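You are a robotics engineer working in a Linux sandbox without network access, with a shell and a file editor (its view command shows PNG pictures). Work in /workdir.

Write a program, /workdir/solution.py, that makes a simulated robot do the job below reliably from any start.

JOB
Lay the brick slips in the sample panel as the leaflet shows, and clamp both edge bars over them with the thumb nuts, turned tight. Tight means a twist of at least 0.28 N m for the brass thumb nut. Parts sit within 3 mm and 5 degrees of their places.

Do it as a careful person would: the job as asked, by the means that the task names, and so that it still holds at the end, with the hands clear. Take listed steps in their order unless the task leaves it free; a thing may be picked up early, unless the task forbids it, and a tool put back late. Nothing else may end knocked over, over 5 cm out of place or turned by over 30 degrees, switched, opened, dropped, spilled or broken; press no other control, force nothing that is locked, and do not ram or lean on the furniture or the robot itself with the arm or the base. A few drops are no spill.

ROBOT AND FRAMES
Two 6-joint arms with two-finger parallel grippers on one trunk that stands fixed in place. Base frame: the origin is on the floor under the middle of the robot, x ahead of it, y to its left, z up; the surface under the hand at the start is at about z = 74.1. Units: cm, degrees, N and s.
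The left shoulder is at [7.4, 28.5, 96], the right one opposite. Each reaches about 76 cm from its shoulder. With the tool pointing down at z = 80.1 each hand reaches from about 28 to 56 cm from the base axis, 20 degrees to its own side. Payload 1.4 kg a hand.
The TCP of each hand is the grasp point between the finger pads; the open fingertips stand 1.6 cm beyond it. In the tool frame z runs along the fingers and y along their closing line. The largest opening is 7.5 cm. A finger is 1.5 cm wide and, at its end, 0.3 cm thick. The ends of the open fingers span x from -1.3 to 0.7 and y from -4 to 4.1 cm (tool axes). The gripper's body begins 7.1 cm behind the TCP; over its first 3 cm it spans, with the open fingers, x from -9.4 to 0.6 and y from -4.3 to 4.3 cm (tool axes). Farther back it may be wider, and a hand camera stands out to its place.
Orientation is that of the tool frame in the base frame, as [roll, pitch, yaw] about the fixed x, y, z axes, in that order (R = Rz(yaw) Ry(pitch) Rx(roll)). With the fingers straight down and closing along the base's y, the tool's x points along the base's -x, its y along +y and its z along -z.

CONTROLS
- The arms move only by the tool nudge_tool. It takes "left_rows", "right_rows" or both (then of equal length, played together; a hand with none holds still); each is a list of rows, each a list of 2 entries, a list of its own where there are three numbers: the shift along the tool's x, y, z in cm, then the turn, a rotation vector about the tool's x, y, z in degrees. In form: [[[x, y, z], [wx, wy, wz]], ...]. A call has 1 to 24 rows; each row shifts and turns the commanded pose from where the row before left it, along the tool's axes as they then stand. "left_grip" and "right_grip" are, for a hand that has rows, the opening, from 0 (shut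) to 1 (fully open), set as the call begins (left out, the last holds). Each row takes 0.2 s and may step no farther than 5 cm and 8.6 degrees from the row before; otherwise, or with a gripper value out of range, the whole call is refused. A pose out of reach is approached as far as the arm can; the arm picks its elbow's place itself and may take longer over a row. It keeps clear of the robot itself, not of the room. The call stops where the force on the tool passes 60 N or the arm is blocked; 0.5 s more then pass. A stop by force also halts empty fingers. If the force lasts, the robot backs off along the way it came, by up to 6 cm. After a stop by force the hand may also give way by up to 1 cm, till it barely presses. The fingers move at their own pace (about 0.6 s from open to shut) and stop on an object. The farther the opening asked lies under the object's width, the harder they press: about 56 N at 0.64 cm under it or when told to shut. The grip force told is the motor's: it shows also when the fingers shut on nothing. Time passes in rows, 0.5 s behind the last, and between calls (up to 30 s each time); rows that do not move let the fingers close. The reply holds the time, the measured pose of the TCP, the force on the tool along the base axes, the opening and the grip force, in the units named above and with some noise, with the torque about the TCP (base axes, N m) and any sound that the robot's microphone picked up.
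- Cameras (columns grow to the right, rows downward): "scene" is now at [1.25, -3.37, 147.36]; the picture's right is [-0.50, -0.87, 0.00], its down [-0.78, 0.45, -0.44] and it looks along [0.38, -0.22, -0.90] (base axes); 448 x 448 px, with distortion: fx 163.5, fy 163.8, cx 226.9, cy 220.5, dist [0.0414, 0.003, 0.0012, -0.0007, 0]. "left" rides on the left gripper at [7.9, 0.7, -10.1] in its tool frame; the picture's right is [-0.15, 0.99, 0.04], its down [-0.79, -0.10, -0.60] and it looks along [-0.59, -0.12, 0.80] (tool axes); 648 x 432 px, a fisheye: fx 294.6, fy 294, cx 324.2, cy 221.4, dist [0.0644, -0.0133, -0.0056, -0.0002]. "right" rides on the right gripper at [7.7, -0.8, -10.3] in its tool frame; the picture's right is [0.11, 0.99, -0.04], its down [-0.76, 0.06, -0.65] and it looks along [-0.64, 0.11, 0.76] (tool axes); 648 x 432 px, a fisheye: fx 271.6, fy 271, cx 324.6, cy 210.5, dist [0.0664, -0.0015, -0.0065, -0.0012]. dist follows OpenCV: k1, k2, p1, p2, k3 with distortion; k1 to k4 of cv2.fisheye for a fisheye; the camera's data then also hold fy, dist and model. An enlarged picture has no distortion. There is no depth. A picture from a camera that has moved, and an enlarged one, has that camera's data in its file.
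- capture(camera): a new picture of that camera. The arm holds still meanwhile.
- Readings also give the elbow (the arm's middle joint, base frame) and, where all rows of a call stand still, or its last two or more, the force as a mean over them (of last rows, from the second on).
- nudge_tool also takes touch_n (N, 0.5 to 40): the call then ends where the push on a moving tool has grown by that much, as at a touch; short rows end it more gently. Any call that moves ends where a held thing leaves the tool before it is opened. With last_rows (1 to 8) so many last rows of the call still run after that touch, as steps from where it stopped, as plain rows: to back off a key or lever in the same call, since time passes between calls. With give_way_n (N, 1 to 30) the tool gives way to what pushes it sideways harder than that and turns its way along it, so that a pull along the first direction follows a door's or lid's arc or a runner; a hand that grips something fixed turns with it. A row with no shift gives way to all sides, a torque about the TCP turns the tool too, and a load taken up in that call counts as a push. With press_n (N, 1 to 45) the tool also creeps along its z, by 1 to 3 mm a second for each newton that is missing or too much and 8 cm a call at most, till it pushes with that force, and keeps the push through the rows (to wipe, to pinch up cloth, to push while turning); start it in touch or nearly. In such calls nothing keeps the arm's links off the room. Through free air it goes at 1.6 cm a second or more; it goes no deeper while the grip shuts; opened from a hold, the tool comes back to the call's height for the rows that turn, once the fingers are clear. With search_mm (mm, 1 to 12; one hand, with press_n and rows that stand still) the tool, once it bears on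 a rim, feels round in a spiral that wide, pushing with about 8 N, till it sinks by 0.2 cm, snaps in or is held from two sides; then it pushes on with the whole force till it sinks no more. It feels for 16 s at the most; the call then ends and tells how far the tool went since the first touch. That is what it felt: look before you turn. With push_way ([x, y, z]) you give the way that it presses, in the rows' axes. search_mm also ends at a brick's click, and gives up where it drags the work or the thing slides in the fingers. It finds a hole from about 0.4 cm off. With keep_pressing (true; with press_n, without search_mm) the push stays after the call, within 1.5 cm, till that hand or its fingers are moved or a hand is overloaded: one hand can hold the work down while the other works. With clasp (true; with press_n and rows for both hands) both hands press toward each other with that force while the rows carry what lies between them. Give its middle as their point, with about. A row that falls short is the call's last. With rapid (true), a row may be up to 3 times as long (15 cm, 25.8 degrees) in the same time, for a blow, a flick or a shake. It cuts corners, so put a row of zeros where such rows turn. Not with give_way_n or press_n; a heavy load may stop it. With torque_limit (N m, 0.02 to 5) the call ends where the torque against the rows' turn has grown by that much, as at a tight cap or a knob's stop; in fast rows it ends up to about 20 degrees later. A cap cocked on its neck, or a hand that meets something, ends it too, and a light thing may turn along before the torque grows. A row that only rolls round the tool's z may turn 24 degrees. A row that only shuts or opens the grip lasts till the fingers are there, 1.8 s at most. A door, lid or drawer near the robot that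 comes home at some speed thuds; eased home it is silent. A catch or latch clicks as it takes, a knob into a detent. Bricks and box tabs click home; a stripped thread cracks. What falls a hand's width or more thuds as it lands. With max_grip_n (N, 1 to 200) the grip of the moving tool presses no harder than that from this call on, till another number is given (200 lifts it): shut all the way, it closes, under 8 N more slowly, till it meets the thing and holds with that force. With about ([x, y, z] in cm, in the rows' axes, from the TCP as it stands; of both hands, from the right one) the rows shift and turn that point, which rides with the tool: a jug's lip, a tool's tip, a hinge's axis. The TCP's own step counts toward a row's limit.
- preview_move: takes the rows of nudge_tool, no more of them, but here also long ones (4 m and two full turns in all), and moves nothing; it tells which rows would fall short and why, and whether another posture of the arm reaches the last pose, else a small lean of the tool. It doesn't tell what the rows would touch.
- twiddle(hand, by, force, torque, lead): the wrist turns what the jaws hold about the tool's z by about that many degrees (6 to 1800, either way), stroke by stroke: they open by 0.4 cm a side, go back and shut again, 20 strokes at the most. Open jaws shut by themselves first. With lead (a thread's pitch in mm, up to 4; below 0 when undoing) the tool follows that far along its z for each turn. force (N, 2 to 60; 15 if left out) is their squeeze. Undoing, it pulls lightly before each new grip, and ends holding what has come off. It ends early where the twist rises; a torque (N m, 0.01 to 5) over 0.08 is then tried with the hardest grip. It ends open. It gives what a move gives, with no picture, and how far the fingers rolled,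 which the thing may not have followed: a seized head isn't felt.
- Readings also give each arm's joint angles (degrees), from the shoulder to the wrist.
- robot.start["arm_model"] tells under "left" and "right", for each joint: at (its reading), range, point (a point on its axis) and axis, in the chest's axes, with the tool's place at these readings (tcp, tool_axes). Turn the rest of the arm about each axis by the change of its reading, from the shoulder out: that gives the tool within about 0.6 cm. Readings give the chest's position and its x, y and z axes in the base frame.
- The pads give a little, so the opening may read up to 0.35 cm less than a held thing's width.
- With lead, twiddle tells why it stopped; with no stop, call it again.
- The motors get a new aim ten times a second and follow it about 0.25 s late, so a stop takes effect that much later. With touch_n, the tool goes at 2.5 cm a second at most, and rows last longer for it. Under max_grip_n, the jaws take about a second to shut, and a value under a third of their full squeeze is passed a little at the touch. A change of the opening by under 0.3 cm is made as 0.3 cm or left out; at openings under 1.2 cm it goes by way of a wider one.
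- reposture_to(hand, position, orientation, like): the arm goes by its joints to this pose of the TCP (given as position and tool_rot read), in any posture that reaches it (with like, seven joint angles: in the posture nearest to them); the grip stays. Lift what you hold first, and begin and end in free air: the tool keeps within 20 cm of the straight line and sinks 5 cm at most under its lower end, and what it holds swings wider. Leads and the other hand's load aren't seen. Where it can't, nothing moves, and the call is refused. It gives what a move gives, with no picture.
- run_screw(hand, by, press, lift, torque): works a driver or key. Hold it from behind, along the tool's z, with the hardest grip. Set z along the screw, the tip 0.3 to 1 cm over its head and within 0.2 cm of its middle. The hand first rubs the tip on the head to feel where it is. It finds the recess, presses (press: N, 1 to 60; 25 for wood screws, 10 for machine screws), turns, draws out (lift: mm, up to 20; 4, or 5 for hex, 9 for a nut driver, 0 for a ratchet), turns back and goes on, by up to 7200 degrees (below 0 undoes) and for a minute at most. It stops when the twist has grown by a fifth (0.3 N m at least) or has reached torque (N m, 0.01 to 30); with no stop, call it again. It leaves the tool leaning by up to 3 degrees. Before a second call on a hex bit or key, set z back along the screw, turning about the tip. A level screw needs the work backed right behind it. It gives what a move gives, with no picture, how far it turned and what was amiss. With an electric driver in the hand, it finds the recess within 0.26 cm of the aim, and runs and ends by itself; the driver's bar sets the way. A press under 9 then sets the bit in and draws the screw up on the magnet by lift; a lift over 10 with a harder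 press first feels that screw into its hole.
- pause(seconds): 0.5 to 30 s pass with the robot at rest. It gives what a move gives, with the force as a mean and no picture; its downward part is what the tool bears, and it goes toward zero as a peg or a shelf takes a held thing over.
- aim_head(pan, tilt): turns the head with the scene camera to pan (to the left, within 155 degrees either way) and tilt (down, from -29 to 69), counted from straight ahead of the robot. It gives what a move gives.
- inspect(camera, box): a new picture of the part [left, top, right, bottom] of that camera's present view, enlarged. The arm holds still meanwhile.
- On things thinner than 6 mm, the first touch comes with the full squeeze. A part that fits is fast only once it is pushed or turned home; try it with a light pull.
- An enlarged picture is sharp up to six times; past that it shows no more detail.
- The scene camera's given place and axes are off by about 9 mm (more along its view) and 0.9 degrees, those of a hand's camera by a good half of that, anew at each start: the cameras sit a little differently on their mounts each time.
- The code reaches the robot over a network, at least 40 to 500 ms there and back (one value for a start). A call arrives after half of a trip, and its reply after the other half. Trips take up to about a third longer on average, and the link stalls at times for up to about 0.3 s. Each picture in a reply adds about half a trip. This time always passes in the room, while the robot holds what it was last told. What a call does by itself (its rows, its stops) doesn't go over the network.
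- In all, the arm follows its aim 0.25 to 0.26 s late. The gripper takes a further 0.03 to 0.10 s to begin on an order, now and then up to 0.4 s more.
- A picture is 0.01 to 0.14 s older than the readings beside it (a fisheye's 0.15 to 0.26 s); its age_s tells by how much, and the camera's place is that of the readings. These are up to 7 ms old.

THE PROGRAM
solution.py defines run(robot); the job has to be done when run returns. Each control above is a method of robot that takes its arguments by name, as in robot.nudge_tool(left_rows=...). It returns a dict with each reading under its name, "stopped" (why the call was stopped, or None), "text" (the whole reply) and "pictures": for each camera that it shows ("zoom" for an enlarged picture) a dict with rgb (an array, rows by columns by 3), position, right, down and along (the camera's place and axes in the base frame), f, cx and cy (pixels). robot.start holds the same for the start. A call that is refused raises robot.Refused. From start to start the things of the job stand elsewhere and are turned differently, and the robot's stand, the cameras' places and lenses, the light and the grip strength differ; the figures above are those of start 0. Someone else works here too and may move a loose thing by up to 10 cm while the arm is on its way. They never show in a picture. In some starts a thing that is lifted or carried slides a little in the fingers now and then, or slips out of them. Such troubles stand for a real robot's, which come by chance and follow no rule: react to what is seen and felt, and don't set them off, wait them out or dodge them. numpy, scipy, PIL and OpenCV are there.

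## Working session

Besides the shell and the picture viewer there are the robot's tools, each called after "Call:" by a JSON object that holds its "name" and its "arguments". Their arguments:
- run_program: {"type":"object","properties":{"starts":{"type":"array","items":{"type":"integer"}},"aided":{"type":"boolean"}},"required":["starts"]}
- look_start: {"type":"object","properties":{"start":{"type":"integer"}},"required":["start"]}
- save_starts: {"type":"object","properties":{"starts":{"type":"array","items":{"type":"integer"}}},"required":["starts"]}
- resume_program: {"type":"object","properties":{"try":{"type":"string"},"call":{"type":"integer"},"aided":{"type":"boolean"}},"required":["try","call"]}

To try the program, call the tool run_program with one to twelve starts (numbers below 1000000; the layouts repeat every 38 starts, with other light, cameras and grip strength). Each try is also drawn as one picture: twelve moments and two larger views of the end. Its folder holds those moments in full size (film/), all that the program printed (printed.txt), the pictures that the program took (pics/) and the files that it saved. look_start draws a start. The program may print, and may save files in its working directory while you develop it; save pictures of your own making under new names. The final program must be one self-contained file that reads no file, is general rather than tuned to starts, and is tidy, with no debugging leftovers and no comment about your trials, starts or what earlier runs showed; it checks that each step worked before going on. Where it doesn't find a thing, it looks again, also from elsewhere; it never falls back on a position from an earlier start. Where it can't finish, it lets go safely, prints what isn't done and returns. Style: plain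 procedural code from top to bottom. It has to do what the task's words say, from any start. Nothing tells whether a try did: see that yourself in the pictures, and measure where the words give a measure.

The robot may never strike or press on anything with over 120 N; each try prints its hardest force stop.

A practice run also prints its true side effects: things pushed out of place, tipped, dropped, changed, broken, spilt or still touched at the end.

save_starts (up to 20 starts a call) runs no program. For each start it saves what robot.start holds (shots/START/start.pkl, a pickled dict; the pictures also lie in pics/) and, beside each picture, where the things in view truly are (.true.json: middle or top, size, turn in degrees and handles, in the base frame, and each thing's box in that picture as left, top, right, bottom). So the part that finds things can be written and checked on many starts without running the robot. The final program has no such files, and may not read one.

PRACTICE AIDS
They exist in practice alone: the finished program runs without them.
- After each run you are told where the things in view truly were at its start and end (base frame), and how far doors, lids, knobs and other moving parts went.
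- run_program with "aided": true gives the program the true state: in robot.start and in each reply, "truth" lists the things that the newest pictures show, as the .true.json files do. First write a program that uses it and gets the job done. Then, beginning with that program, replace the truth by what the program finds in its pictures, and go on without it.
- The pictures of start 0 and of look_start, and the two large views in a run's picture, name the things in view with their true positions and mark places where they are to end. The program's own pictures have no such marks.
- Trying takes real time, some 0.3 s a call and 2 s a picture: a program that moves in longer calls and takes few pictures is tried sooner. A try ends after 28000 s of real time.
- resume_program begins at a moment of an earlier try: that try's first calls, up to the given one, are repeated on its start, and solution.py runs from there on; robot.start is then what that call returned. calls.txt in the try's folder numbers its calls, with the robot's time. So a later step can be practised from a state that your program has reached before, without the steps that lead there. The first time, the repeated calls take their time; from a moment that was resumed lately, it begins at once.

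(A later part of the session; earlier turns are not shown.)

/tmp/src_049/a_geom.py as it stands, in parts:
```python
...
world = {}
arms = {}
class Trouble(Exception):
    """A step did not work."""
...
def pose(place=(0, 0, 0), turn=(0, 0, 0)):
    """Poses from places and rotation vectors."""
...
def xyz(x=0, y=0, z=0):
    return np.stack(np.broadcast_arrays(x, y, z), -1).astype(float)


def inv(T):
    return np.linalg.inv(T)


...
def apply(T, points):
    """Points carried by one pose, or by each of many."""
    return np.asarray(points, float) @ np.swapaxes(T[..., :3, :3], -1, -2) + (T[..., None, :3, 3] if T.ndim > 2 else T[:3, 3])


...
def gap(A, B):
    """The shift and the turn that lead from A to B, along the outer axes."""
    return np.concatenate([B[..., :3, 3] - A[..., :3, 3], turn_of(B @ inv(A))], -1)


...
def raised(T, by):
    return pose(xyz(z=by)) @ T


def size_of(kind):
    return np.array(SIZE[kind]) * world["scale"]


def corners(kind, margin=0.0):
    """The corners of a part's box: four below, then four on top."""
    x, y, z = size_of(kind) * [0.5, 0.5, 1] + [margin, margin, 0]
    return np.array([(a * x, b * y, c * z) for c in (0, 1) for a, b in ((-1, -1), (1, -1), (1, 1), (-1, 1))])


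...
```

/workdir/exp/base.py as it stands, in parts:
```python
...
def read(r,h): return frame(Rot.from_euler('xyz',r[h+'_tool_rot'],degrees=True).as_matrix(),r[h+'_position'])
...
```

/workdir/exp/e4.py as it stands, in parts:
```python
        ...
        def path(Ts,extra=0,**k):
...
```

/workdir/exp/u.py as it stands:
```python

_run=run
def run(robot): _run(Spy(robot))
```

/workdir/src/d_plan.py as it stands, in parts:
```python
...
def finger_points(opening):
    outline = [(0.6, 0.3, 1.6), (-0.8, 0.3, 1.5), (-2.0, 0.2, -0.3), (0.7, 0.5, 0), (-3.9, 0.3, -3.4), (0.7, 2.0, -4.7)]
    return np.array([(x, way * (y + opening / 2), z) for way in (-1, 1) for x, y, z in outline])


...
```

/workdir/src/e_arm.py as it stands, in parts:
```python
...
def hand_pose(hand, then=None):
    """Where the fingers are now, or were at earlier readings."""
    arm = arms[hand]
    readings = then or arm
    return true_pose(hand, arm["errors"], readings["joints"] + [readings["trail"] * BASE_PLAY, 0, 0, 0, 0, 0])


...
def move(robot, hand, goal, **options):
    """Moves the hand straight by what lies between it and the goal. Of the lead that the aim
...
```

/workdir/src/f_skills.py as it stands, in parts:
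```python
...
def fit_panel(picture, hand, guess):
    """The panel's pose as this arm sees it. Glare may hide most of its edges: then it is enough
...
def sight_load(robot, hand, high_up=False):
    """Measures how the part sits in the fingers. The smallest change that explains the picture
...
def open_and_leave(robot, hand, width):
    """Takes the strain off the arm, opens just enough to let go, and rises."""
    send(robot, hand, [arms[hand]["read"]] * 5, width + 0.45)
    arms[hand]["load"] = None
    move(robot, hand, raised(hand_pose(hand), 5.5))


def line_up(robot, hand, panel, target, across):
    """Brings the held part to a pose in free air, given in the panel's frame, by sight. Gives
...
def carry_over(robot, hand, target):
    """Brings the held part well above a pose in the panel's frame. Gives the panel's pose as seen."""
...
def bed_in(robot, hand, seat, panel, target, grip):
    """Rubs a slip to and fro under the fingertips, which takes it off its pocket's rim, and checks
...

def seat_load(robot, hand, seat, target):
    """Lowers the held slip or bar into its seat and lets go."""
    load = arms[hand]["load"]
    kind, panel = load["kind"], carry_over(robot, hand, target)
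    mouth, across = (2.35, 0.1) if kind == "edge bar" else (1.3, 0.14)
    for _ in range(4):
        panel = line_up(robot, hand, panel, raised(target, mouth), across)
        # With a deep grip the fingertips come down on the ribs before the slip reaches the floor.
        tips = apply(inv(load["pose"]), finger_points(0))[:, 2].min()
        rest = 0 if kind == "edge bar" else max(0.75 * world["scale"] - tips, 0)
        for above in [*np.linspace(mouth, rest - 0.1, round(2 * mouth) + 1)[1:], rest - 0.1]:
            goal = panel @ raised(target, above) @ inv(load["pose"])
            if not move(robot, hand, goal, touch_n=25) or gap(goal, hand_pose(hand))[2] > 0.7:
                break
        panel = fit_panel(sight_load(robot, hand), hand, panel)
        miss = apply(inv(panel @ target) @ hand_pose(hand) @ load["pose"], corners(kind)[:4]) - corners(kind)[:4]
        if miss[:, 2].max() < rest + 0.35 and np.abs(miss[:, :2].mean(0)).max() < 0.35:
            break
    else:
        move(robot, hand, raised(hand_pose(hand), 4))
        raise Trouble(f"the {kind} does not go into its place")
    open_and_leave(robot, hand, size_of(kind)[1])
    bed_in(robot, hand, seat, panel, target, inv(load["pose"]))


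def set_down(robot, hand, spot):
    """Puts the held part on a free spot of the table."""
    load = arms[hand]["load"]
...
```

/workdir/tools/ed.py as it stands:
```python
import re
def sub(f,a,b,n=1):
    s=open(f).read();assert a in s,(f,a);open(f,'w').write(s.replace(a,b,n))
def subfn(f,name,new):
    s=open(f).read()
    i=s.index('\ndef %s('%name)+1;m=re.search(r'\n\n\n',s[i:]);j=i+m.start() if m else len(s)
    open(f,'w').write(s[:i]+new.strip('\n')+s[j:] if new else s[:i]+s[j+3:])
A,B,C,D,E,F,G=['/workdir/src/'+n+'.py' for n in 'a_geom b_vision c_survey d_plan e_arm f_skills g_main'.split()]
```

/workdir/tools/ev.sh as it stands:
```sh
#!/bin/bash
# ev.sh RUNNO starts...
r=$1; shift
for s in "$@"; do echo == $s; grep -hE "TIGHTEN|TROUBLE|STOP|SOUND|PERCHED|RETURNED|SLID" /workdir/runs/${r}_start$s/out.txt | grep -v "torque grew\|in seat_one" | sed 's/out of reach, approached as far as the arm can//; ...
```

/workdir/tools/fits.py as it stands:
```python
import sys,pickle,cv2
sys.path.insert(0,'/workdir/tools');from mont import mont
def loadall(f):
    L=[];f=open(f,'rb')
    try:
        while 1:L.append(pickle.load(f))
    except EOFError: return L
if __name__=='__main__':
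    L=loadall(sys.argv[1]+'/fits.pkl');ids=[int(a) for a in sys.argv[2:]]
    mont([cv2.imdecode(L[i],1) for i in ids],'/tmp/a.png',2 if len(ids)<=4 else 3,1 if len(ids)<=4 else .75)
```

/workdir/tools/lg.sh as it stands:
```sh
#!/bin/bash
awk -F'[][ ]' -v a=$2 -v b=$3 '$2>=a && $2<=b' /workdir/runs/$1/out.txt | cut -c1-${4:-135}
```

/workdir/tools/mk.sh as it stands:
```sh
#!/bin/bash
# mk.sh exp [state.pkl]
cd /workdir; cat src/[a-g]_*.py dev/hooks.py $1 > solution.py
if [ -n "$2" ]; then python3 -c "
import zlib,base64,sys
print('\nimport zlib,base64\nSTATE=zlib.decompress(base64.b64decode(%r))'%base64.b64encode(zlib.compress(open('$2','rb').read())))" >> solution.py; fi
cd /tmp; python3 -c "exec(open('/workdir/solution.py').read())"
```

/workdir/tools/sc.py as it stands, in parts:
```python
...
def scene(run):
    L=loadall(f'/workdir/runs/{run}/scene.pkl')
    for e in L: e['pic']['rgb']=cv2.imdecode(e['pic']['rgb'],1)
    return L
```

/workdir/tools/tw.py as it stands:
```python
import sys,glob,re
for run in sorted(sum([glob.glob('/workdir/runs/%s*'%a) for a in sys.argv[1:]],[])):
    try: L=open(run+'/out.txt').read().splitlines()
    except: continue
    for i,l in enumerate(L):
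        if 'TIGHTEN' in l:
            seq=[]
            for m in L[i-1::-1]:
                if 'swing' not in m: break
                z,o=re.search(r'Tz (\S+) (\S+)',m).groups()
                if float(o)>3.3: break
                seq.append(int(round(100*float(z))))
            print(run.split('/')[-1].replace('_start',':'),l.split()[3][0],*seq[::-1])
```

```bash
cd /workdir && python3 tools/fits.py runs/054_start60 269 270 358 359; grep -h "CALIB\|GAUGED\|SEATED\|PICKED" runs/054_start60/out.txt | cut -c1-170; python3 -c "
import pickle,sys
sys.path.insert(0,'tools')
f=open('runs/054_start60/scene.pkl','rb');e=pickle.load(f)
print([t['size'][0]/45.2 for t in e['truth'] if t['name']=='sample panel'])"
```

```text
[33 t80] CALIBRATED left 1.017 [-0.5  0.  -0.1 -0.3  0.3 -1.6  0.3  0.3  0.5 -0.9 -1.2  0.1  0.2 -0.9 -0.1  0.  -0.   0.1 -0.1]
[53 t126] CALIBRATED right 1.017 [ 1.3 -0.  -0.2 -3.   2.4  1.4  0.4  0.1  0.5 -1.5 -0.9  0.3 -0.1 -0.7 -0.1  0.  -0.1  0.1  0.3]
[67 t160] CALIBRATED left 1.019 [-0.6  0.1 -0.3 -0.3  0.3 -1.6  0.3  0.3  0.5 -0.9 -1.2  0.   0.2 -0.9 -0.1  0.  -0.   0.1 -0.1]
[67 t160] CALIBRATED right 1.019 [ 1.3  0.2 -0.3 -2.9  2.4  1.4  0.4  0.   0.5 -1.5 -1.   0.2 -0.1 -0.7 -0.   0.  -0.1  0.1  0.3]
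[67 t160] GAUGED 1.019 73.94349318750531
[79 t183] PICKED right yellow slip 4 vs plan [-0.2  -0.02 -0.08  0.22 -0.2   0.18] open 5.77 5.81
[103 t220] SEATED right 1 24 [-0.06  0.04 -0.01  0.    0.01  0.16] true [-0.07  0.02  0.11  0.  ]
[119 t253] PICKED left yellow slip 5 vs plan [ 0.07 -0.01 -0.11  0.13 -0.05  0.52] open 5.74 5.81
[142 t289] SEATED left 0 23 [ 0.09  0.04 -0.01  0.01 -0.02 -0.08] true [ 0.07 -0.02  0.11  0.  ]
[156 t319] PICKED right red slip 4 vs plan [-0.3  -0.03 -0.05 -0.14 -0.47 -0.  ] open 5.77 5.81
[186 t362] SEATED right 2 30 [-0.1  -0.03  0.01 -0.01 -0.03 -0.08] true [-0.02  0.01  0.11  0.  ]
[202 t399] PICKED right red slip 5 vs plan [-0.28  0.06  0.29  0.24  0.14  0.86] open 5.77 5.81
[227 t438] SEATED right 3 25 [ 0.12  0.1   0.02 -0.   -0.03 -0.02] true [ 0.02 -0.01  0.11  0.  ]
[242 t469] PICKED left half slip 4 vs plan [-0.04  0.01  0.15 -0.01 -0.09  0.08] open 5.74 5.81
[264 t504] SEATED left 4 22 [ 0.09 -0.1   0.01  0.   -0.01  0.14] true [ 0.05 -0.17  0.11  0.  ]
[280 t538] PICKED right half slip 5 vs plan [-0.09  0.03 -0.37 -0.03  0.18  0.13] open 5.74 5.81
[305 t574] SEATED right 6 25 [ 0.05 -0.05  0.   -0.01 -0.02 -0.28] true [0.12 0.01 0.11 0.  ]
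[321 t608] PICKED left half slip 5 vs plan [-0.11 -0.01 -0.13 -0.03 -0.26  0.04] open 5.74 5.81
[350 t650] SEATED left 5 29 [0.06 0.08 0.   0.   0.   0.02] true [-0.02 -0.    0.11  0.  ]
[367 t686] PICKED right half slip 6 vs plan [-0.47  0.01  0.31 -0.3   0.23 -0.24] open 5.8 5.81
[423 t767] PICKED right half slip 4 vs plan [-0.03  0.03 -0.02 -0.18 -0.05  0.06] open 5.74 5.81
[466 t829] SEATED right 7 43 [ 0.12  0.13  0.   -0.   -0.01  0.05] true [-0.04  0.07  0.11  0.  ]
[481 t862] PICKED right edge bar 4 vs plan [ 0.1   0.    0.08  0.01 -0.03  0.27] open 3.81 3.8733333333333326
[573 t981] PICKED right edge bar 4 vs plan [ 0.26  0.03  0.13  0.01 -0.39  0.19] open 3.81 3.8733333333333326
[597 t1010] SEATED right 9 24 [0.06 0.14 0.02 0.03 0.   0.16] true [-0.06  0.    0.14  0.  ]
[612 t1043] PICKED left edge bar 4 vs plan [ 0.06  0.    0.11  0.05 -0.    0.07] open 3.78 3.8733333333333326
[708 t1172] PICKED left edge bar 6 vs plan [ 0.1   0.01  0.09  0.18 -0.21  0.24] open 3.78 3.8733333333333326
[759 t1230] SEATED left 8 51 [-0.06 -0.01  0.01  0.08  0.   -0.07] true [-0.04 -0.11  0.14  0.  ]
[776 t1268] PICKED left thumb nut 6 vs plan [-0.03 -0.04  0.56  0.4   0.13 -0.37] open 2.49 2.650175438596491
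[889 t1559] PICKED right thumb nut 6 vs plan [ 0.3  -0.08  0.43  0.01 -0.42  0.29] open 2.55 2.650175438596491
[903 t1583] PICKED right thumb nut 4 vs plan [ 0.05 -0.09  0.16 -0.09 -0.15 -0.21] open 2.46 2.650175438596491
[1.0176991150442478]
```

View /tmp/a.png

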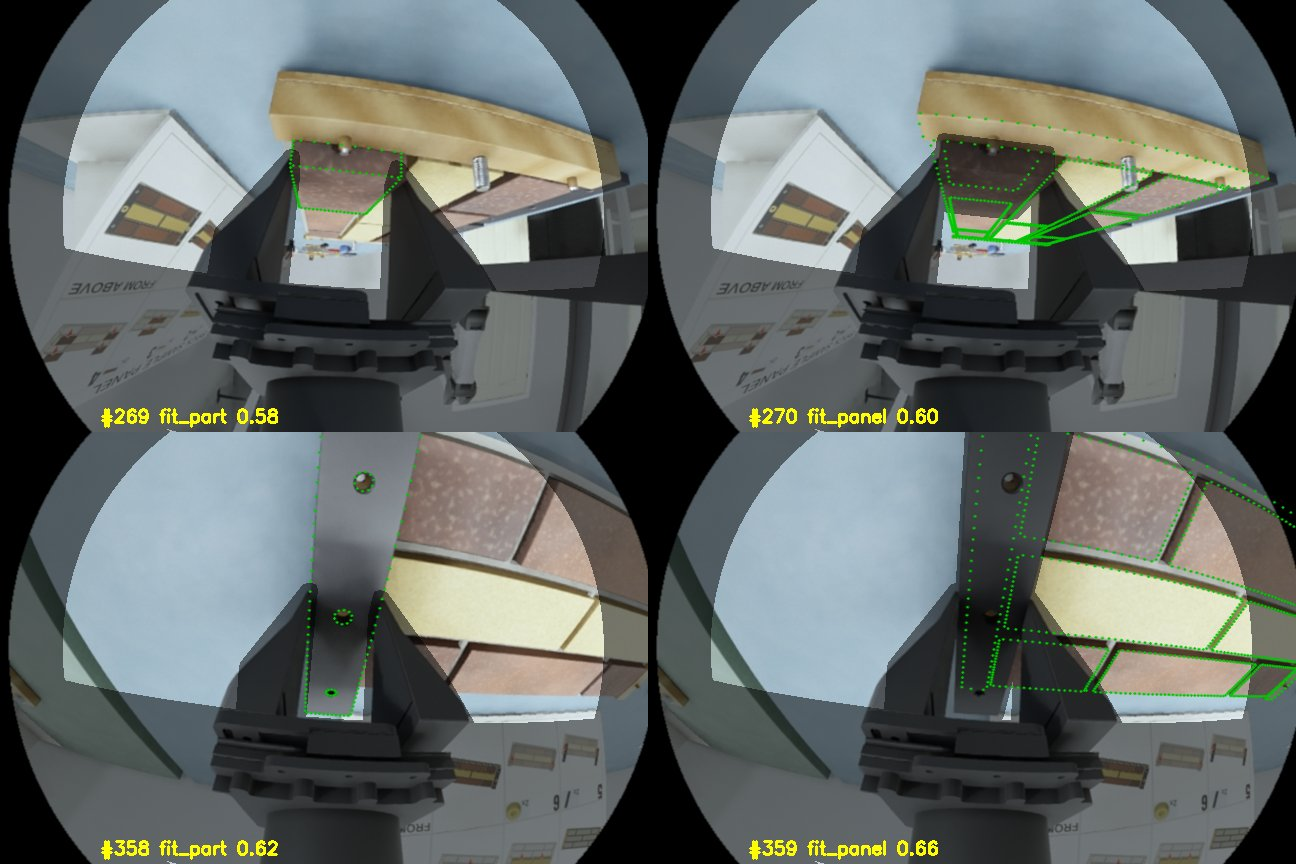

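```bash
cd /workdir && python3 - <<'E'
exec(open('tools/ed.py').read())
subfn(F,'seat_load','''
def seat_load(robot, hand, seat, target):
    """Lowers the held slip or bar into its seat and lets go. Where it doesn't go in, the aim is
    moved along its length, which the camera measures worst."""
    load = arms[hand]["load"]
    kind, panel = load["kind"], carry_over(robot, hand, target)
    mouth, across = (2.35, 0.1) if kind == "edge bar" else (1.3, 0.14)
    for along in (0, 0, 0.25, -0.25, 0, 0.5, -0.5):
        aim = target @ pose(xyz(along))
        panel = line_up(robot, hand, panel, raised(aim, mouth), across)
        # With a deep grip the fingertips come down on the ribs before the slip reaches the floor.
        tips = apply(inv(load["pose"]), finger_points(0))[:, 2].min()
        rest = 0 if kind == "edge bar" else max(0.75 * world["scale"] - tips, 0)
        for above in [*np.linspace(mouth, rest - 0.1, round(2 * mouth) + 1)[1:], rest - 0.1]:
            goal = panel @ raised(aim, above) @ inv(load["pose"])
            if not move(robot, hand, goal, touch_n=25) or gap(goal, hand_pose(hand))[2] > 0.7:
                break
        panel = fit_panel(sight_load(robot, hand), hand, panel)
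        miss = apply(inv(panel @ target) @ hand_pose(hand) @ load["pose"], corners(kind)[:4]) - corners(kind)[:4]
        if miss[:, 2].max() < rest + 0.35 and np.abs(miss[:, :2].mean(0)).max() < 0.35 + abs(along):
            break
    else:
        move(robot, hand, raised(hand_pose(hand), 4))
        raise Trouble(f"the {kind} does not go into its place")
    open_and_leave(robot, hand, size_of(kind)[1])
    bed_in(robot, hand, seat, panel, target, inv(load["pose"]))
''')
E
tools/lg.sh 054_start60 880 905 160 | grep -v fit#; echo; tools/lg.sh 054_start74 128 162 150;  tools/mk.sh exp/u.py
```

```text
[880 t1547]   travel right 2 [ 64.37 -50.54  81.85] [-19.  63.  52.  27.  85.  -4.]
[881 t1547] NUTSEEN 0 [ 65.38 -50.93  -0.05] -0.0 #468 0.74 0.34 0.00 [([48.7, 7.7, 78.0], 0), ([65.3, -50.3, 74.2], 0)]
[882 t1550]   move [ 0.08 -0.22  0.37 -0.34 -0.68 -0.13] lead [0.19 0.08 0.34] [-3.4, 2.1, 1.1]
[883 t1550] NUTSEEN 0 [ 65.41 -50.75   0.01] 0.0 #469 0.77 0.00 0.00 [([48.7, 7.7, 78.0], 0), ([65.3, -50.3, 74.2], 0)]
[884 t1552]   move [-0.29  0.15 -0.39  0.18  0.56  0.17] lead [-0.14  0.14 -0.03] [5.5, -1.5, 0.7]
[885 t1553]   move [ 0.11 -0.01  0.36 -0.02 -0.01  0.02] lead [-0.03  0.11  0.32] [-9.6, 2.7, 2.8]
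[886 t1555]   move [0.07 0.03 0.3  0.07 0.07 0.07] lead [0.01 0.06 0.62] [4.2, -1.2, -2.4]
[886 t1555]   settle True 2 [0.07 0.03 0.3  0.07 0.07 0.07]
[888 t1559]   move [-0.02 -0.02  0.23 -0.14 -0.28 -0.16] lead [0.25 0.06 0.81] [8.1, -2.4, -3.2]
[889 t1559] PICKED right thumb nut 6 vs plan [ 0.3  -0.08  0.43  0.01 -0.42  0.29] open 2.55 2.650175438596491
[890 t1563]   travel right 1 [ 45.72 -47.65  79.43] [-25.  30. 121.  -7.  83.  -8.]
[892 t1565]   move [-0.12  0.08 -0.15  0.14 -0.01  0.17] lead [-0.11  0.08 -0.16] [-0.4, 0.4, 2.4]
[893 t1566]   move [-0.26  0.13 -0.14  0.24  0.68  0.  ] lead [-0.36  0.22 -0.3 ] [-3.0, 3.5, 4.7]
[895 t1570]   move [ 0.22  0.07  0.15  0.07 -0.02  0.17] lead [0.   0.22 0.03] [2.4, 0.1, -2.0]
[895 t1570] SETDOWN right 6 [ 47. -48.]
[895 t1570] ADVANCE thumb nut
[896 t1574]   travel right 1 [ 47.  -48.   81.9] [-26.  58.  55.  70.  88.  33.]
[897 t1574] NUTSEEN 0 [ 47.35 -48.18  -0.07] 0.0 #473 0.72 0.39 0.00 [([48.7, 7.7, 78.0], 0), ([47.0, -47.3, 74.2], 0)]
[898 t1576]   move [ 0.05 -0.09  0.09 -0.13 -0.14  0.29] lead [ 0.07 -0.09  0.07] [-6.7, 4.2, 2.4]
[899 t1576] NUTSEEN 0 [ 47.34 -48.29  -0.32] 0.0 #474 0.80 0.00 0.00 [([48.7, 7.7, 78.0], 0), ([47.0, -47.3, 74.2], 0)]
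[900 t1579]   move [-0.08 -0.04 -0.04  0.14  0.32 -0.29] lead [ 0.01 -0.11  0.05] [-2.1, 1.3, 1.7]
[902 t1583]   move [ 0.23  0.01  0.69 -0.18 -0.46  0.08] lead [ 0.37 -0.16  0.91] [1.9, -0.4, -1.9]
[903 t1583] PICKED right thumb nut 4 vs plan [ 0.05 -0.09  0.16 -0.09 -0.15 -0.21] open 2.46 2.650175438596491
[905 t1590]   travel right 2 [ 45.81 -36.23  83.21] [ -3.  39.  86.  58.  87. -84.]

[128 t232]   move [ 0.06  0.06 -0.06  0.   -0.13  0.31] lead [-0.25 -0.03 -0.35] [2.1, -0.3, -1.5]
[129 t233]   move [-0.1   0.03 -0.02  0.19  0.07 -0.05] lead [-0.35 -0.   -0.37] [2.9, -2.4, -1.6]
[130 t233]    fit#132 fit_part 0.76 [-0.    0.    0.    0.    0.07 -0.01]
[130 t233]    fit#133 fit_panel 0.67 [ 0.02  0.04  0.01  0.1  -0.11  0.1 ]
[132 t236]   move [-0.32  0.07 -0.45  0.99  1.14  0.01] lead [-0.58  0.12 -0.99] [-2.6, 1.9, -1.8]
[134 t240]   move [-0.32  0.14 -0.99  0.53  0.17 -0.49] lead [-0.73  0.49 -1.58] [-4.0, 4.1, 0.7]
[135 t242]   move [-0.14  0.04 -0.86 -0.14 -0.14  0.31] lead [-0.73  0.54 -1.46] [-7.4, 5.4, 1.3]
[140 t250]   move [ 0.68 -0.5  -0.16  0.01  0.    0.05] lead [-0.46  0.14 -0.75] [7.2, -5.6, -0.6]
[140 t250]   DRAWN [-0.07 -0.8   0.  ]
[141 t250]    fit#134 fit_panel 0.77 [ 0.04 -0.06  0.05 -0.15 -0.13 -0.17]
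[141 t250]    fit#135 fit_part 0.00 [-0.   -0.02 -0.01  0.    0.   -0.01]
[141 t250]    fit#136 fit_part 0.00 [-0.    0.07 -0.    0.    0.04  0.12]
[141 t250]    fit#137 fit_part 0.00 [-0.    0.06 -0.    0.    0.02 -0.57]
[141 t250]    fit#138 fit_part 0.00 [ 0.   -0.31 -0.01  0.01  0.02 -0.28]
[141 t250]    fit#139 fit_part 0.00 [ 0.    0.25 -0.01 -0.   -0.01 -0.28]
[141 t250] TROUBLE in sight_seated the yellow slip is not seen in its place
[141 t250] TROUBLE in seat_load the yellow slip is not seen in its place
[141 t250] TROUBLE in seat_one the yellow slip is not seen in its place
[142 t251]   move [-0.    0.01 -0.21  0.1   0.1  -0.04] lead [-0.4   0.22 -0.81] [-5.2, 4.1, -2.1]
[143 t252]   move [-0.13  0.14 -0.88  0.39  0.38  0.09] lead [-0.54  0.35 -1.49] [-3.2, 2.7, -1.6]
[145 t263]   travel left 2 [ 1.49 55.61 97.6 ] [-101.    9.  100.   70.   92.    1.]
[149 t263] SURVEY [1] [ 46.15 -18.24  76.37] [('r', [31.6, 7.9]), ('r', [39.0, -58.8]), ('h', [61.7, -47.8]), ('h', [55.8, -59.4]), ('e', [29.0, -6.9]
[151 t277]   travel left 2 [46.41 -4.75 85.2 ] [ 41.  61.  44.  61.  77. -47.]
[152 t277]    fit#140 fit_panel 0.51 [-0.12  0.2  -0.55 -0.23 -0.04 -0.09]
[154 t281]   move [-0.13  0.06 -0.68  0.32  0.58  0.07] lead [-0.11 -0.23 -0.42] [-0.4, 0.3, 2.2]
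[155 t282]   move [-0.07 -0.01 -0.66  0.01  0.11 -0.27] lead [-0.18 -0.22 -1.08] [0.7, -0.6, 4.5]
[160 t291]   move [-0.17  0.2   0.35  0.39  0.58  0.27] lead [-0.34 -0.54 -0.26] [-3.8, 2.9, -1.2]
[160 t291]   DRAWN [ 0.02 -0.02  0.  ]
[161 t291]    fit#141 fit_panel 0.73 [ 0.21 -0.13  0.64  0.03 -0.12 -0.22]
[161 t291]    fit#142 fit_part 0.78 [-0.08 -0.03 -0.01 -0.    0.   -0.01]
[161 t291]    fit#143 fit_part 0.63 [-0.23  0.02  0.01  0.   -0.01 -0.51]
[161 t291]    fit#144 fit_part 0.69 [ 0.27  0.03 -0.01 -0.    0.02 -0.45]
[161 t291]    fit#145 fit_part 0.74 [ 0.04 -0.25  0.01 -0.01 -0.01 -0.17]
[161 t291]    fit#146 fit_part 0.56 [-0.02  0.23 -0.01 -0.01  0.03  0.26]
[161 t291] RETURNED 0
```

Call:
{"name": "run_program", "arguments": {"starts": [60,56,101,120,133,147,160,178], "aided": true}}

```text
start 60: the program ran to its end; ended at 1441 s after 716 calls; force stops 1, the hardest at 60 N; side effects: none; picture: runs/056_start60/film.png
truly, at the start (base frame, cm): sample panel middle [47.3, -13.9, 75.7], turned -94.0 degrees; yellow brick slip middle [42.0, 22.9, 74.2], turned -5.0 degrees; yellow brick slip middle [35.7, -54.5, 74.2], turned 176.0 degrees; red brick slip middle [36.2, -44.6, 74.2], turned 172.0 degrees; red brick slip middle [43.1, 14.5, 74.2], turned 179.0 degrees; brown half slip middle [58.6, 31.2, 74.2], turned 108.0 degrees; brown half slip middle [39.0, 33.1, 74.2], turned 153.0 degrees; brown half slip middle [56.0, -44.0, 74.2], turned 80.0 degrees; brown half slip middle [63.5, -59.0, 74.2], turned -4.0 degrees; edge bar middle [31.4, 0.0, 73.9], turned -1.0 degrees; edge bar middle [30.9, -22.7, 73.9], turned -6.0 degrees; brass thumb nut middle [60.4, 23.4, 74.2], turned 167.0 degrees; brass thumb nut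 middle [68.0, -43.7, 74.2], turned 103.0 degrees; cross screwdriver middle [46.5, 56.1, 74.9], turned 109.0 degrees; fence nut middle [56.1, 47.2, 74.1], turned -74.0 degrees; fence nut middle [57.2, 53.0, 74.1], turned -150.0 degrees
truly, at the end (base frame, cm): sample panel middle [47.3, -13.9, 75.7], turned -94.0 degrees; yellow brick slip middle [48.0, -3.6, 75.4], turned -94.0 degrees; yellow brick slip middle [46.6, -24.2, 75.4], turned -94.0 degrees; red brick slip middle [40.5, -13.4, 75.4], turned -94.0 degrees; red brick slip middle [54.1, -14.4, 75.4], turned -94.0 degrees; brown half slip middle [55.2, 1.1, 75.4], turned 86.0 degrees; brown half slip middle [41.5, 2.0, 75.4], turned 86.0 degrees; brown half slip middle [39.4, -29.0, 75.4], turned 86.0 degrees; brown half slip middle [53.0, -29.8, 75.4], turned 86.0 degrees; edge bar middle [48.7, 7.6, 76.7], turned 86.0 degrees; edge bar middle [45.8, -35.4, 76.7], turned -94.0 degrees; brass thumb nut middle [48.7, 7.7, 78.0], turned 50.0 degrees; brass thumb nut middle [45.8, -35.4, 78.0], turned -21.0 degrees
The panel is laid and both thumb nuts are tight.

start 56: the program ran to its end; ended at 1377 s after 703 calls; force stops 0; side effects: none; picture: runs/056_start56/film.png
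truly, at the start (base frame, cm): sample panel middle [41.4, -18.4, 76.8], turned -93.0 degrees; yellow brick slip middle [41.3, 18.5, 75.2], turned 9.0 degrees; yellow brick slip middle [30.7, -52.7, 75.2], turned 7.0 degrees; red brick slip middle [38.8, 31.8, 75.2], turned 158.0 degrees; red brick slip middle [43.4, -61.3, 75.2], turned 173.0 degrees; brown half slip middle [44.9, 10.0, 75.2], turned 172.0 degrees; brown half slip middle [57.0, 29.5, 75.2], turned -16.0 degrees; brown half slip middle [55.0, -49.6, 75.2], turned 18.0 degrees; brown half slip middle [64.3, -57.7, 75.2], turned 171.0 degrees; edge bar middle [25.4, 2.2, 74.9], turned 0.0 degrees; edge bar middle [25.1, -23.7, 74.9], turned -6.0 degrees; brass thumb nut middle [55.8, -21.9, 75.2], turned 169.0 degrees; brass thumb nut middle [57.0, -7.4, 75.2], turned -145.0 degrees; fence nut middle [47.2, 44.6, 75.2], turned -94.0 degrees
truly, at the end (base frame, cm): sample panel middle [41.3, -18.3, 76.8], turned -93.0 degrees; yellow brick slip middle [41.8, -7.5, 76.5], turned -93.0 degrees; yellow brick slip middle [40.7, -29.2, 76.5], turned 87.0 degrees; red brick slip middle [34.2, -18.0, 76.5], turned 87.0 degrees; red brick slip middle [48.3, -18.7, 76.5], turned -93.0 degrees; brown half slip middle [35.0, -1.8, 76.5], turned 87.0 degrees; brown half slip middle [49.2, -2.6, 76.5], turned -93.0 degrees; brown half slip middle [47.4, -34.9, 76.5], turned -93.0 degrees; brown half slip middle [33.3, -34.2, 76.5], turned 87.0 degrees; edge bar middle [40.1, -40.8, 77.8], turned -93.0 degrees; edge bar middle [42.4, 4.1, 77.8], turned 87.0 degrees; brass thumb nut middle [40.1, -40.8, 79.1], turned -30.0 degrees; brass thumb nut middle [42.4, 4.1, 79.1], turned -126.0 degrees; cross screwdriver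 middle [34.0, 63.1, 75.9], turned 117.0 degrees
The panel is laid and both thumb nuts are tight.

start 101: the program ran to its end; ended at 1124 s after 601 calls; force stops 0; side effects: none; picture: runs/056_start101/film.png
truly, at the start (base frame, cm): sample panel middle [44.7, -20.5, 76.5], turned -93.0 degrees; yellow brick slip middle [38.3, 26.3, 74.9], turned 87.0 degrees; yellow brick slip middle [35.9, -50.3, 74.9], turned 3.0 degrees; red brick slip middle [40.6, 10.3, 74.9], turned -1.0 degrees; red brick slip middle [38.6, -62.7, 74.9], turned 1.0 degrees; brown half slip middle [67.2, 7.6, 74.9], turned 138.0 degrees; brown half slip middle [50.6, 27.6, 74.9], turned 114.0 degrees; brown half slip middle [63.7, -54.5, 74.9], turned -90.0 degrees; brown half slip middle [53.3, -53.2, 74.9], turned -169.0 degrees; edge bar middle [30.1, -5.1, 74.6], turned -2.0 degrees; edge bar middle [28.6, -32.7, 74.6], turned -4.0 degrees; brass thumb nut middle [61.9, -7.6, 74.9], turned 124.0 degrees; brass thumb nut middle [59.3, -26.2, 74.9], turned 140.0 degrees
truly, at the end (base frame, cm): sample panel middle [44.7, -20.5, 76.5], turned -93.0 degrees; yellow brick slip middle [45.3, -9.8, 76.2], turned 87.0 degrees; yellow brick slip middle [44.3, -31.4, 76.2], turned 88.0 degrees; red brick slip middle [37.7, -20.3, 76.2], turned 87.0 degrees; red brick slip middle [51.9, -20.9, 76.2], turned 87.0 degrees; brown half slip middle [52.6, -4.7, 76.2], turned 88.0 degrees; brown half slip middle [38.4, -4.1, 76.2], turned 87.0 degrees; brown half slip middle [36.8, -36.5, 76.2], turned -93.0 degrees; brown half slip middle [51.0, -37.0, 76.2], turned 87.0 degrees; edge bar middle [43.8, -43.0, 77.5], turned -92.0 degrees; edge bar middle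 [45.7, 1.7, 78.8], turned 87.0 degrees; brass thumb nut middle [61.9, -7.6, 74.9], turned 124.0 degrees; brass thumb nut middle [26.8, -62.7, 74.9], turned 139.0 degrees; cross screwdriver middle [39.9, 59.2, 75.6], turned 38.0 degrees
A step failed: the edge bar is not in the fingers.
A step failed: no loose edge bar is in sight.
A step failed: the edge bar is not where it was.
A step failed: no edge bar can be reached.
A step failed: no edge bar can be reached.
A step failed: no edge bar can be reached.
Giving up: the step failed 6 times.
Not done: 1 x edge bar, 2 x thumb nut

start 120: the program ran to its end; ended at 1566 s after 929 calls; force stops 0; side effects: none; picture: runs/056_start120/film.png
truly, at the start (base frame, cm): sample panel middle [37.1, -26.7, 76.8], turned -95.0 degrees; yellow brick slip middle [45.7, 20.8, 75.5], turned -20.0 degrees; yellow brick slip middle [26.5, -54.9, 75.5], turned 10.0 degrees; red brick slip middle [28.8, -66.2, 75.5], turned 171.0 degrees; red brick slip middle [21.7, -39.3, 75.5], turned -96.0 degrees; brown half slip middle [75.1, -8.8, 75.5], turned -128.0 degrees; brown half slip middle [43.4, 9.0, 75.5], turned -80.0 degrees; brown half slip middle [64.9, -66.7, 75.5], turned -138.0 degrees; brown half slip middle [45.8, -68.7, 75.5], turned 3.0 degrees; edge bar middle [22.2, -17.3, 75.3], turned -4.0 degrees; edge bar middle [29.2, 10.4, 75.3], turned -7.0 degrees; brass thumb nut middle [57.7, -16.1, 75.5], turned 34.0 degrees; brass thumb nut middle [59.4, -20.9, 75.5], turned 169.0 degrees; cross screwdriver middle [40.0, 40.8, 76.2], turned 95.0 degrees; fence nut middle [48.7, 39.3, 75.5], turned -128.0 degrees; fence nut middle [49.3, 30.7, 75.5], turned -110.0 degrees
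truly, at the end (base frame, cm): sample panel middle [37.1, -26.7, 76.8], turned -95.0 degrees; yellow brick slip middle [37.8, -17.3, 76.6], turned -95.0 degrees; yellow brick slip middle [36.2, -36.2, 76.6], turned -95.0 degrees; red brick slip middle [43.3, -27.2, 76.6], turned -95.0 degrees; red brick slip middle [30.8, -26.2, 76.6], turned 85.0 degrees; brown half slip middle [44.5, -13.1, 76.6], turned -95.0 degrees; brown half slip middle [32.0, -11.9, 76.6], turned -95.0 degrees; brown half slip middle [29.6, -40.5, 76.6], turned -95.0 degrees; brown half slip middle [42.1, -41.4, 76.6], turned -95.0 degrees; edge bar middle [38.8, -7.0, 77.8], turned 85.0 degrees; edge bar middle [35.4, -46.4, 77.8], turned -95.0 degrees; brass thumb nut middle [38.8, -7.0, 78.9], turned 158.0 degrees; brass thumb nut middle [35.4, -46.5, 78.9], turned 24.0 degrees
A step failed: the half slip does not slide.
A step failed: the thumb nut does not take the thread.
The panel is laid and both thumb nuts are tight.

start 133: the program ran to its end; ended at 1494 s after 717 calls; force stops 0; side effects: none; picture: runs/056_start133/film.png
truly, at the start (base frame, cm): sample panel middle [42.9, -19.6, 76.1], turned -85.0 degrees; yellow brick slip middle [34.1, 24.0, 74.7], turned 146.0 degrees; yellow brick slip middle [42.2, -51.6, 74.7], turned 6.0 degrees; red brick slip middle [46.3, 10.5, 74.7], turned 171.0 degrees; red brick slip middle [29.2, -32.7, 74.7], turned -85.0 degrees; brown half slip middle [63.0, 12.4, 74.7], turned -156.0 degrees; brown half slip middle [52.9, 20.3, 74.7], turned 15.0 degrees; brown half slip middle [53.0, -65.0, 74.7], turned -2.0 degrees; brown half slip middle [61.4, -51.4, 74.7], turned 41.0 degrees; edge bar middle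 [28.0, -10.8, 74.5], turned 1.0 degrees; edge bar middle [45.2, -57.8, 74.5], turned 93.0 degrees; brass thumb nut middle [61.3, -22.8, 74.7], turned -118.0 degrees; brass thumb nut middle [64.0, -17.0, 74.7], turned 111.0 degrees
truly, at the end (base frame, cm): sample panel middle [42.9, -19.6, 76.1], turned -85.0 degrees; yellow brick slip middle [42.0, -10.0, 75.8], turned 95.0 degrees; yellow brick slip middle [43.7, -29.2, 75.8], turned -85.0 degrees; red brick slip middle [49.2, -19.0, 75.8], turned -85.0 degrees; red brick slip middle [36.6, -20.1, 75.8], turned 95.0 degrees; brown half slip middle [47.9, -4.5, 75.8], turned 95.0 degrees; brown half slip middle [35.2, -5.7, 75.8], turned -85.0 degrees; brown half slip middle [37.9, -34.6, 75.8], turned -85.0 degrees; brown half slip middle [50.5, -33.4, 75.8], turned -85.0 degrees; edge bar middle [44.7, -39.6, 77.0], turned -85.0 degrees; edge bar middle [41.0, 0.4, 77.0], turned 95.0 degrees; brass thumb nut middle [44.7, -39.6, 78.2], turned 152.0 degrees; brass thumb nut middle [41.1, 0.4, 78.2], turned -150.0 degrees; cross screwdriver middle [25.5, 56.5, 75.4], turned 65.0 degrees
The panel is laid and both thumb nuts are tight.

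start 147: the program ran to its end; ended at 1669 s after 898 calls; force stops 0; side effects: none; picture: runs/056_start147/film.png
truly, at the start (base frame, cm): sample panel middle [46.7, -13.2, 75.2], turned -103.0 degrees; yellow brick slip middle [45.9, 30.9, 73.8], turned 91.0 degrees; yellow brick slip middle [35.9, -41.9, 73.8], turned -3.0 degrees; red brick slip middle [42.5, 14.7, 73.8], turned -6.0 degrees; red brick slip middle [33.1, -56.6, 73.8], turned 13.0 degrees; brown half slip middle [64.4, 15.2, 73.8], turned -63.0 degrees; brown half slip middle [63.7, -4.3, 73.8], turned 80.0 degrees; brown half slip middle [61.3, -31.1, 73.8], turned -86.0 degrees; brown half slip middle [49.5, -52.3, 73.8], turned 40.0 degrees; edge bar middle [30.3, -2.4, 73.6], turned -9.0 degrees; edge bar middle [29.7, -25.7, 73.6], turned -14.0 degrees; brass thumb nut middle [61.1, -16.2, 73.8], turned -80.0 degrees; brass thumb nut middle [70.6, -49.2, 73.8], turned -135.0 degrees
truly, at the end (base frame, cm): sample panel middle [46.7, -13.2, 75.2], turned -103.0 degrees; yellow brick slip middle [48.9, -3.6, 75.0], turned 77.0 degrees; yellow brick slip middle [44.6, -22.8, 75.0], turned 77.0 degrees; red brick slip middle [53.1, -14.6, 75.0], turned 77.0 degrees; red brick slip middle [40.3, -11.8, 75.0], turned 77.0 degrees; brown half slip middle [43.7, 2.7, 75.0], turned -103.0 degrees; brown half slip middle [56.3, -0.2, 75.0], turned 77.0 degrees; brown half slip middle [37.1, -26.3, 75.0], turned -103.0 degrees; brown half slip middle [49.7, -29.1, 75.0], turned 77.0 degrees; edge bar middle [42.2, -33.3, 76.2], turned -103.0 degrees; edge bar middle [51.3, 6.9, 76.2], turned 77.0 degrees; brass thumb nut middle [42.2, -33.2, 77.4], turned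 -143.0 degrees; brass thumb nut middle [51.2, 6.9, 77.4], turned -147.0 degrees; cross screwdriver middle [41.5, 55.2, 74.6], turned 12.0 degrees
The panel is laid and both thumb nuts are tight.

start 160: the program ran to its end; ended at 1344 s after 732 calls; force stops 0; side effects: none; picture: runs/056_start160/film.png
truly, at the start (base frame, cm): sample panel middle [45.0, -17.1, 75.9], turned -78.0 degrees; yellow brick slip middle [51.0, -57.0, 74.5], turned -10.0 degrees; yellow brick slip middle [43.0, -48.5, 74.5], turned 5.0 degrees; red brick slip middle [38.9, 9.3, 74.5], turned -161.0 degrees; red brick slip middle [32.9, 26.3, 74.5], turned -77.0 degrees; brown half slip middle [59.8, 10.7, 74.5], turned -8.0 degrees; brown half slip middle [57.2, 25.9, 74.5], turned -20.0 degrees; brown half slip middle [64.5, -48.3, 74.5], turned 122.0 degrees; brown half slip middle [70.0, -60.6, 74.5], turned 6.0 degrees; edge bar middle [28.8, -9.3, 74.3], turned 8.0 degrees; edge bar middle [32.0, -35.5, 74.3], turned 8.0 degrees; brass thumb nut middle [67.0, -29.5, 74.5], turned 4.0 degrees; brass thumb nut middle [59.6, -8.0, 74.5], turned -83.0 degrees
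truly, at the end (base frame, cm): sample panel middle [45.0, -17.1, 75.9], turned -78.0 degrees; yellow brick slip middle [42.9, -7.6, 75.6], turned 102.0 degrees; yellow brick slip middle [47.0, -26.4, 75.6], turned -78.0 degrees; red brick slip middle [38.8, -18.4, 75.6], turned -77.0 degrees; red brick slip middle [51.0, -15.7, 75.6], turned -78.0 degrees; brown half slip middle [47.9, -1.6, 75.6], turned -78.0 degrees; brown half slip middle [35.7, -4.3, 75.6], turned -77.0 degrees; brown half slip middle [41.9, -32.5, 75.6], turned 102.0 degrees; brown half slip middle [54.2, -29.7, 75.6], turned -78.0 degrees; edge bar middle [40.6, 2.5, 76.8], turned 102.0 degrees; edge bar middle [49.2, -36.5, 76.8], turned 102.0 degrees; brass thumb nut middle [49.2, -36.5, 78.0], turned -127.0 degrees; brass thumb nut middle [40.7, 2.4, 78.0], turned -42.0 degrees; cross screwdriver middle [29.3, 51.1, 75.3], turned 112.0 degrees; jig fence middle [42.9, 59.5, 75.8], turned -113.0 degrees
The panel is laid and both thumb nuts are tight.

start 178: the program ran to its end; ended at 1219 s after 703 calls; force stops 0; side effects: none; picture: runs/056_start178/film.png
truly, at the start (base frame, cm): sample panel middle [45.9, -4.8, 76.8], turned -96.0 degrees; yellow brick slip middle [40.5, 44.6, 75.3], turned -121.0 degrees; yellow brick slip middle [47.5, 25.2, 75.3], turned 1.0 degrees; red brick slip middle [35.6, -33.4, 75.3], turned -5.0 degrees; red brick slip middle [40.3, -50.5, 75.3], turned -94.0 degrees; brown half slip middle [67.0, 23.6, 75.3], turned -165.0 degrees; brown half slip middle [56.1, 40.6, 75.3], turned -54.0 degrees; brown half slip middle [68.2, -37.7, 75.3], turned -166.0 degrees; brown half slip middle [55.1, -45.8, 75.3], turned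 0.0 degrees; edge bar middle [32.1, 13.4, 75.0], turned 0.0 degrees; edge bar middle [29.1, -16.2, 75.0], turned -6.0 degrees; brass thumb nut middle [61.2, -7.1, 75.3], turned 90.0 degrees; brass thumb nut middle [74.2, -42.5, 75.3], turned -53.0 degrees
truly, at the end (base frame, cm): sample panel middle [45.9, -4.8, 76.8], turned -96.0 degrees; yellow brick slip middle [46.9, 5.9, 76.5], turned 84.0 degrees; yellow brick slip middle [44.9, -15.3, 76.5], turned -96.0 degrees; red brick slip middle [53.0, -5.4, 76.5], turned 84.0 degrees; red brick slip middle [39.0, -4.0, 76.5], turned 84.0 degrees; brown half slip middle [54.4, 10.5, 76.5], turned 84.0 degrees; brown half slip middle [40.5, 11.9, 76.5], turned 84.0 degrees; brown half slip middle [37.4, -20.0, 76.5], turned -96.0 degrees; brown half slip middle [51.3, -21.3, 76.5], turned 84.0 degrees; edge bar middle [48.1, 17.2, 77.8], turned 84.0 degrees; edge bar middle [43.8, -26.8, 77.8], turned -96.0 degrees; brass thumb nut middle [43.7, -26.8, 79.1], turned 119.0 degrees; brass thumb nut middle [48.1, 17.2, 79.1], turned -28.0 degrees
The panel is laid and both thumb nuts are tight.
```

```bash
cd /workdir; tools/ev.sh 056 60 101 120; python3 tools/tw.py 056; grep -n "TROUBLE" runs/056_start101/out.txt | head -3
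```

```text
== 60
[584 t1136] STOP nudge_tool stopped in row 7 (left hand): the force on the tool passed its limit at 60 N (the readings are from after the st
[590 t1144] TIGHTEN True 8 0.06 0.6
[708 t1427] TIGHTEN True 7 0.11 0.56
== 101
[382 t632] SLID right half slip 10 [-12.   0.   0.] [ 50.94 -55.06]
[473 t766] STOP nudge_tool stopped in row 2 (right hand): the held thing left the tool
[475 t767] TROUBLE in line_up the edge bar is not in the fingers
[475 t767] TROUBLE in seat_load the edge bar is not in the fingers
== 120
[193 t325] SLID right red slip 9 [ -0. -11.   0.] [ 21.78 -50.63]
[202 t339] SLID right red slip 9 [-0. -3.  0.] [ 21.83 -52.47]
[343 t545] SLID right half slip 10 [-11.74   2.49   0.  ] [ 52.45 -64.98]
[352 t561] SLID right half slip 9 [-7.31  3.25  0.  ] [ 44.99 -61.14]
[386 t604] PERCHED [ 0.    0.15  0.34  7.93 -0.04  0.52] true [ 0.08 -0.09  0.07  0.  ]
[413 t653] SLID right half slip 12 [-11.74   2.49   0.  ] [73.66 -9.1 ]
[422 t668] TROUBLE in slide the half slip does not slide
[443 t716] SLID right half slip 12 [-12.   0.   0.] [60.87 -8.38]
[677 t1068] TROUBLE in start_nut the thumb nut does not take the thread
[677 t1068] TROUBLE in screw_on the thumb nut does not take the thread
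[792 t1297] TIGHTEN True 7 0.1 0.58
[921 t1552] TIGHTEN True 6 0.08 0.5
056:120 T 34 35 38 55 58
056:120 T 29 49 47 50
056:133 T 31 36 44 43 52 60
056:133 T 35 41 36 39 52 46 55
056:147 T 46 48 55 61
056:147 T 44 50 50 57
056:160 T 18 21 27 30 36 40 45 52 51
056:160 T 19 29 25 27 45 45 50 44 56
056:178 T 21 31 40 26 45 44 55
056:178 T 35 48 52 57
056:56 T 33 25 17 10 21 31 39 47 57 51
056:56 T 24 30 20 16 15 24 35 49 46 54
056:60 T 43 39 45 60
056:60 T 31 41 47 56 56
624:[475 t767] TROUBLE in line_up the edge bar is not in the fingers
625:[475 t767] TROUBLE in seat_load the edge bar is not in the fingers
626:[475 t767] TROUBLE in seat_one the edge bar is not in the fingers
```

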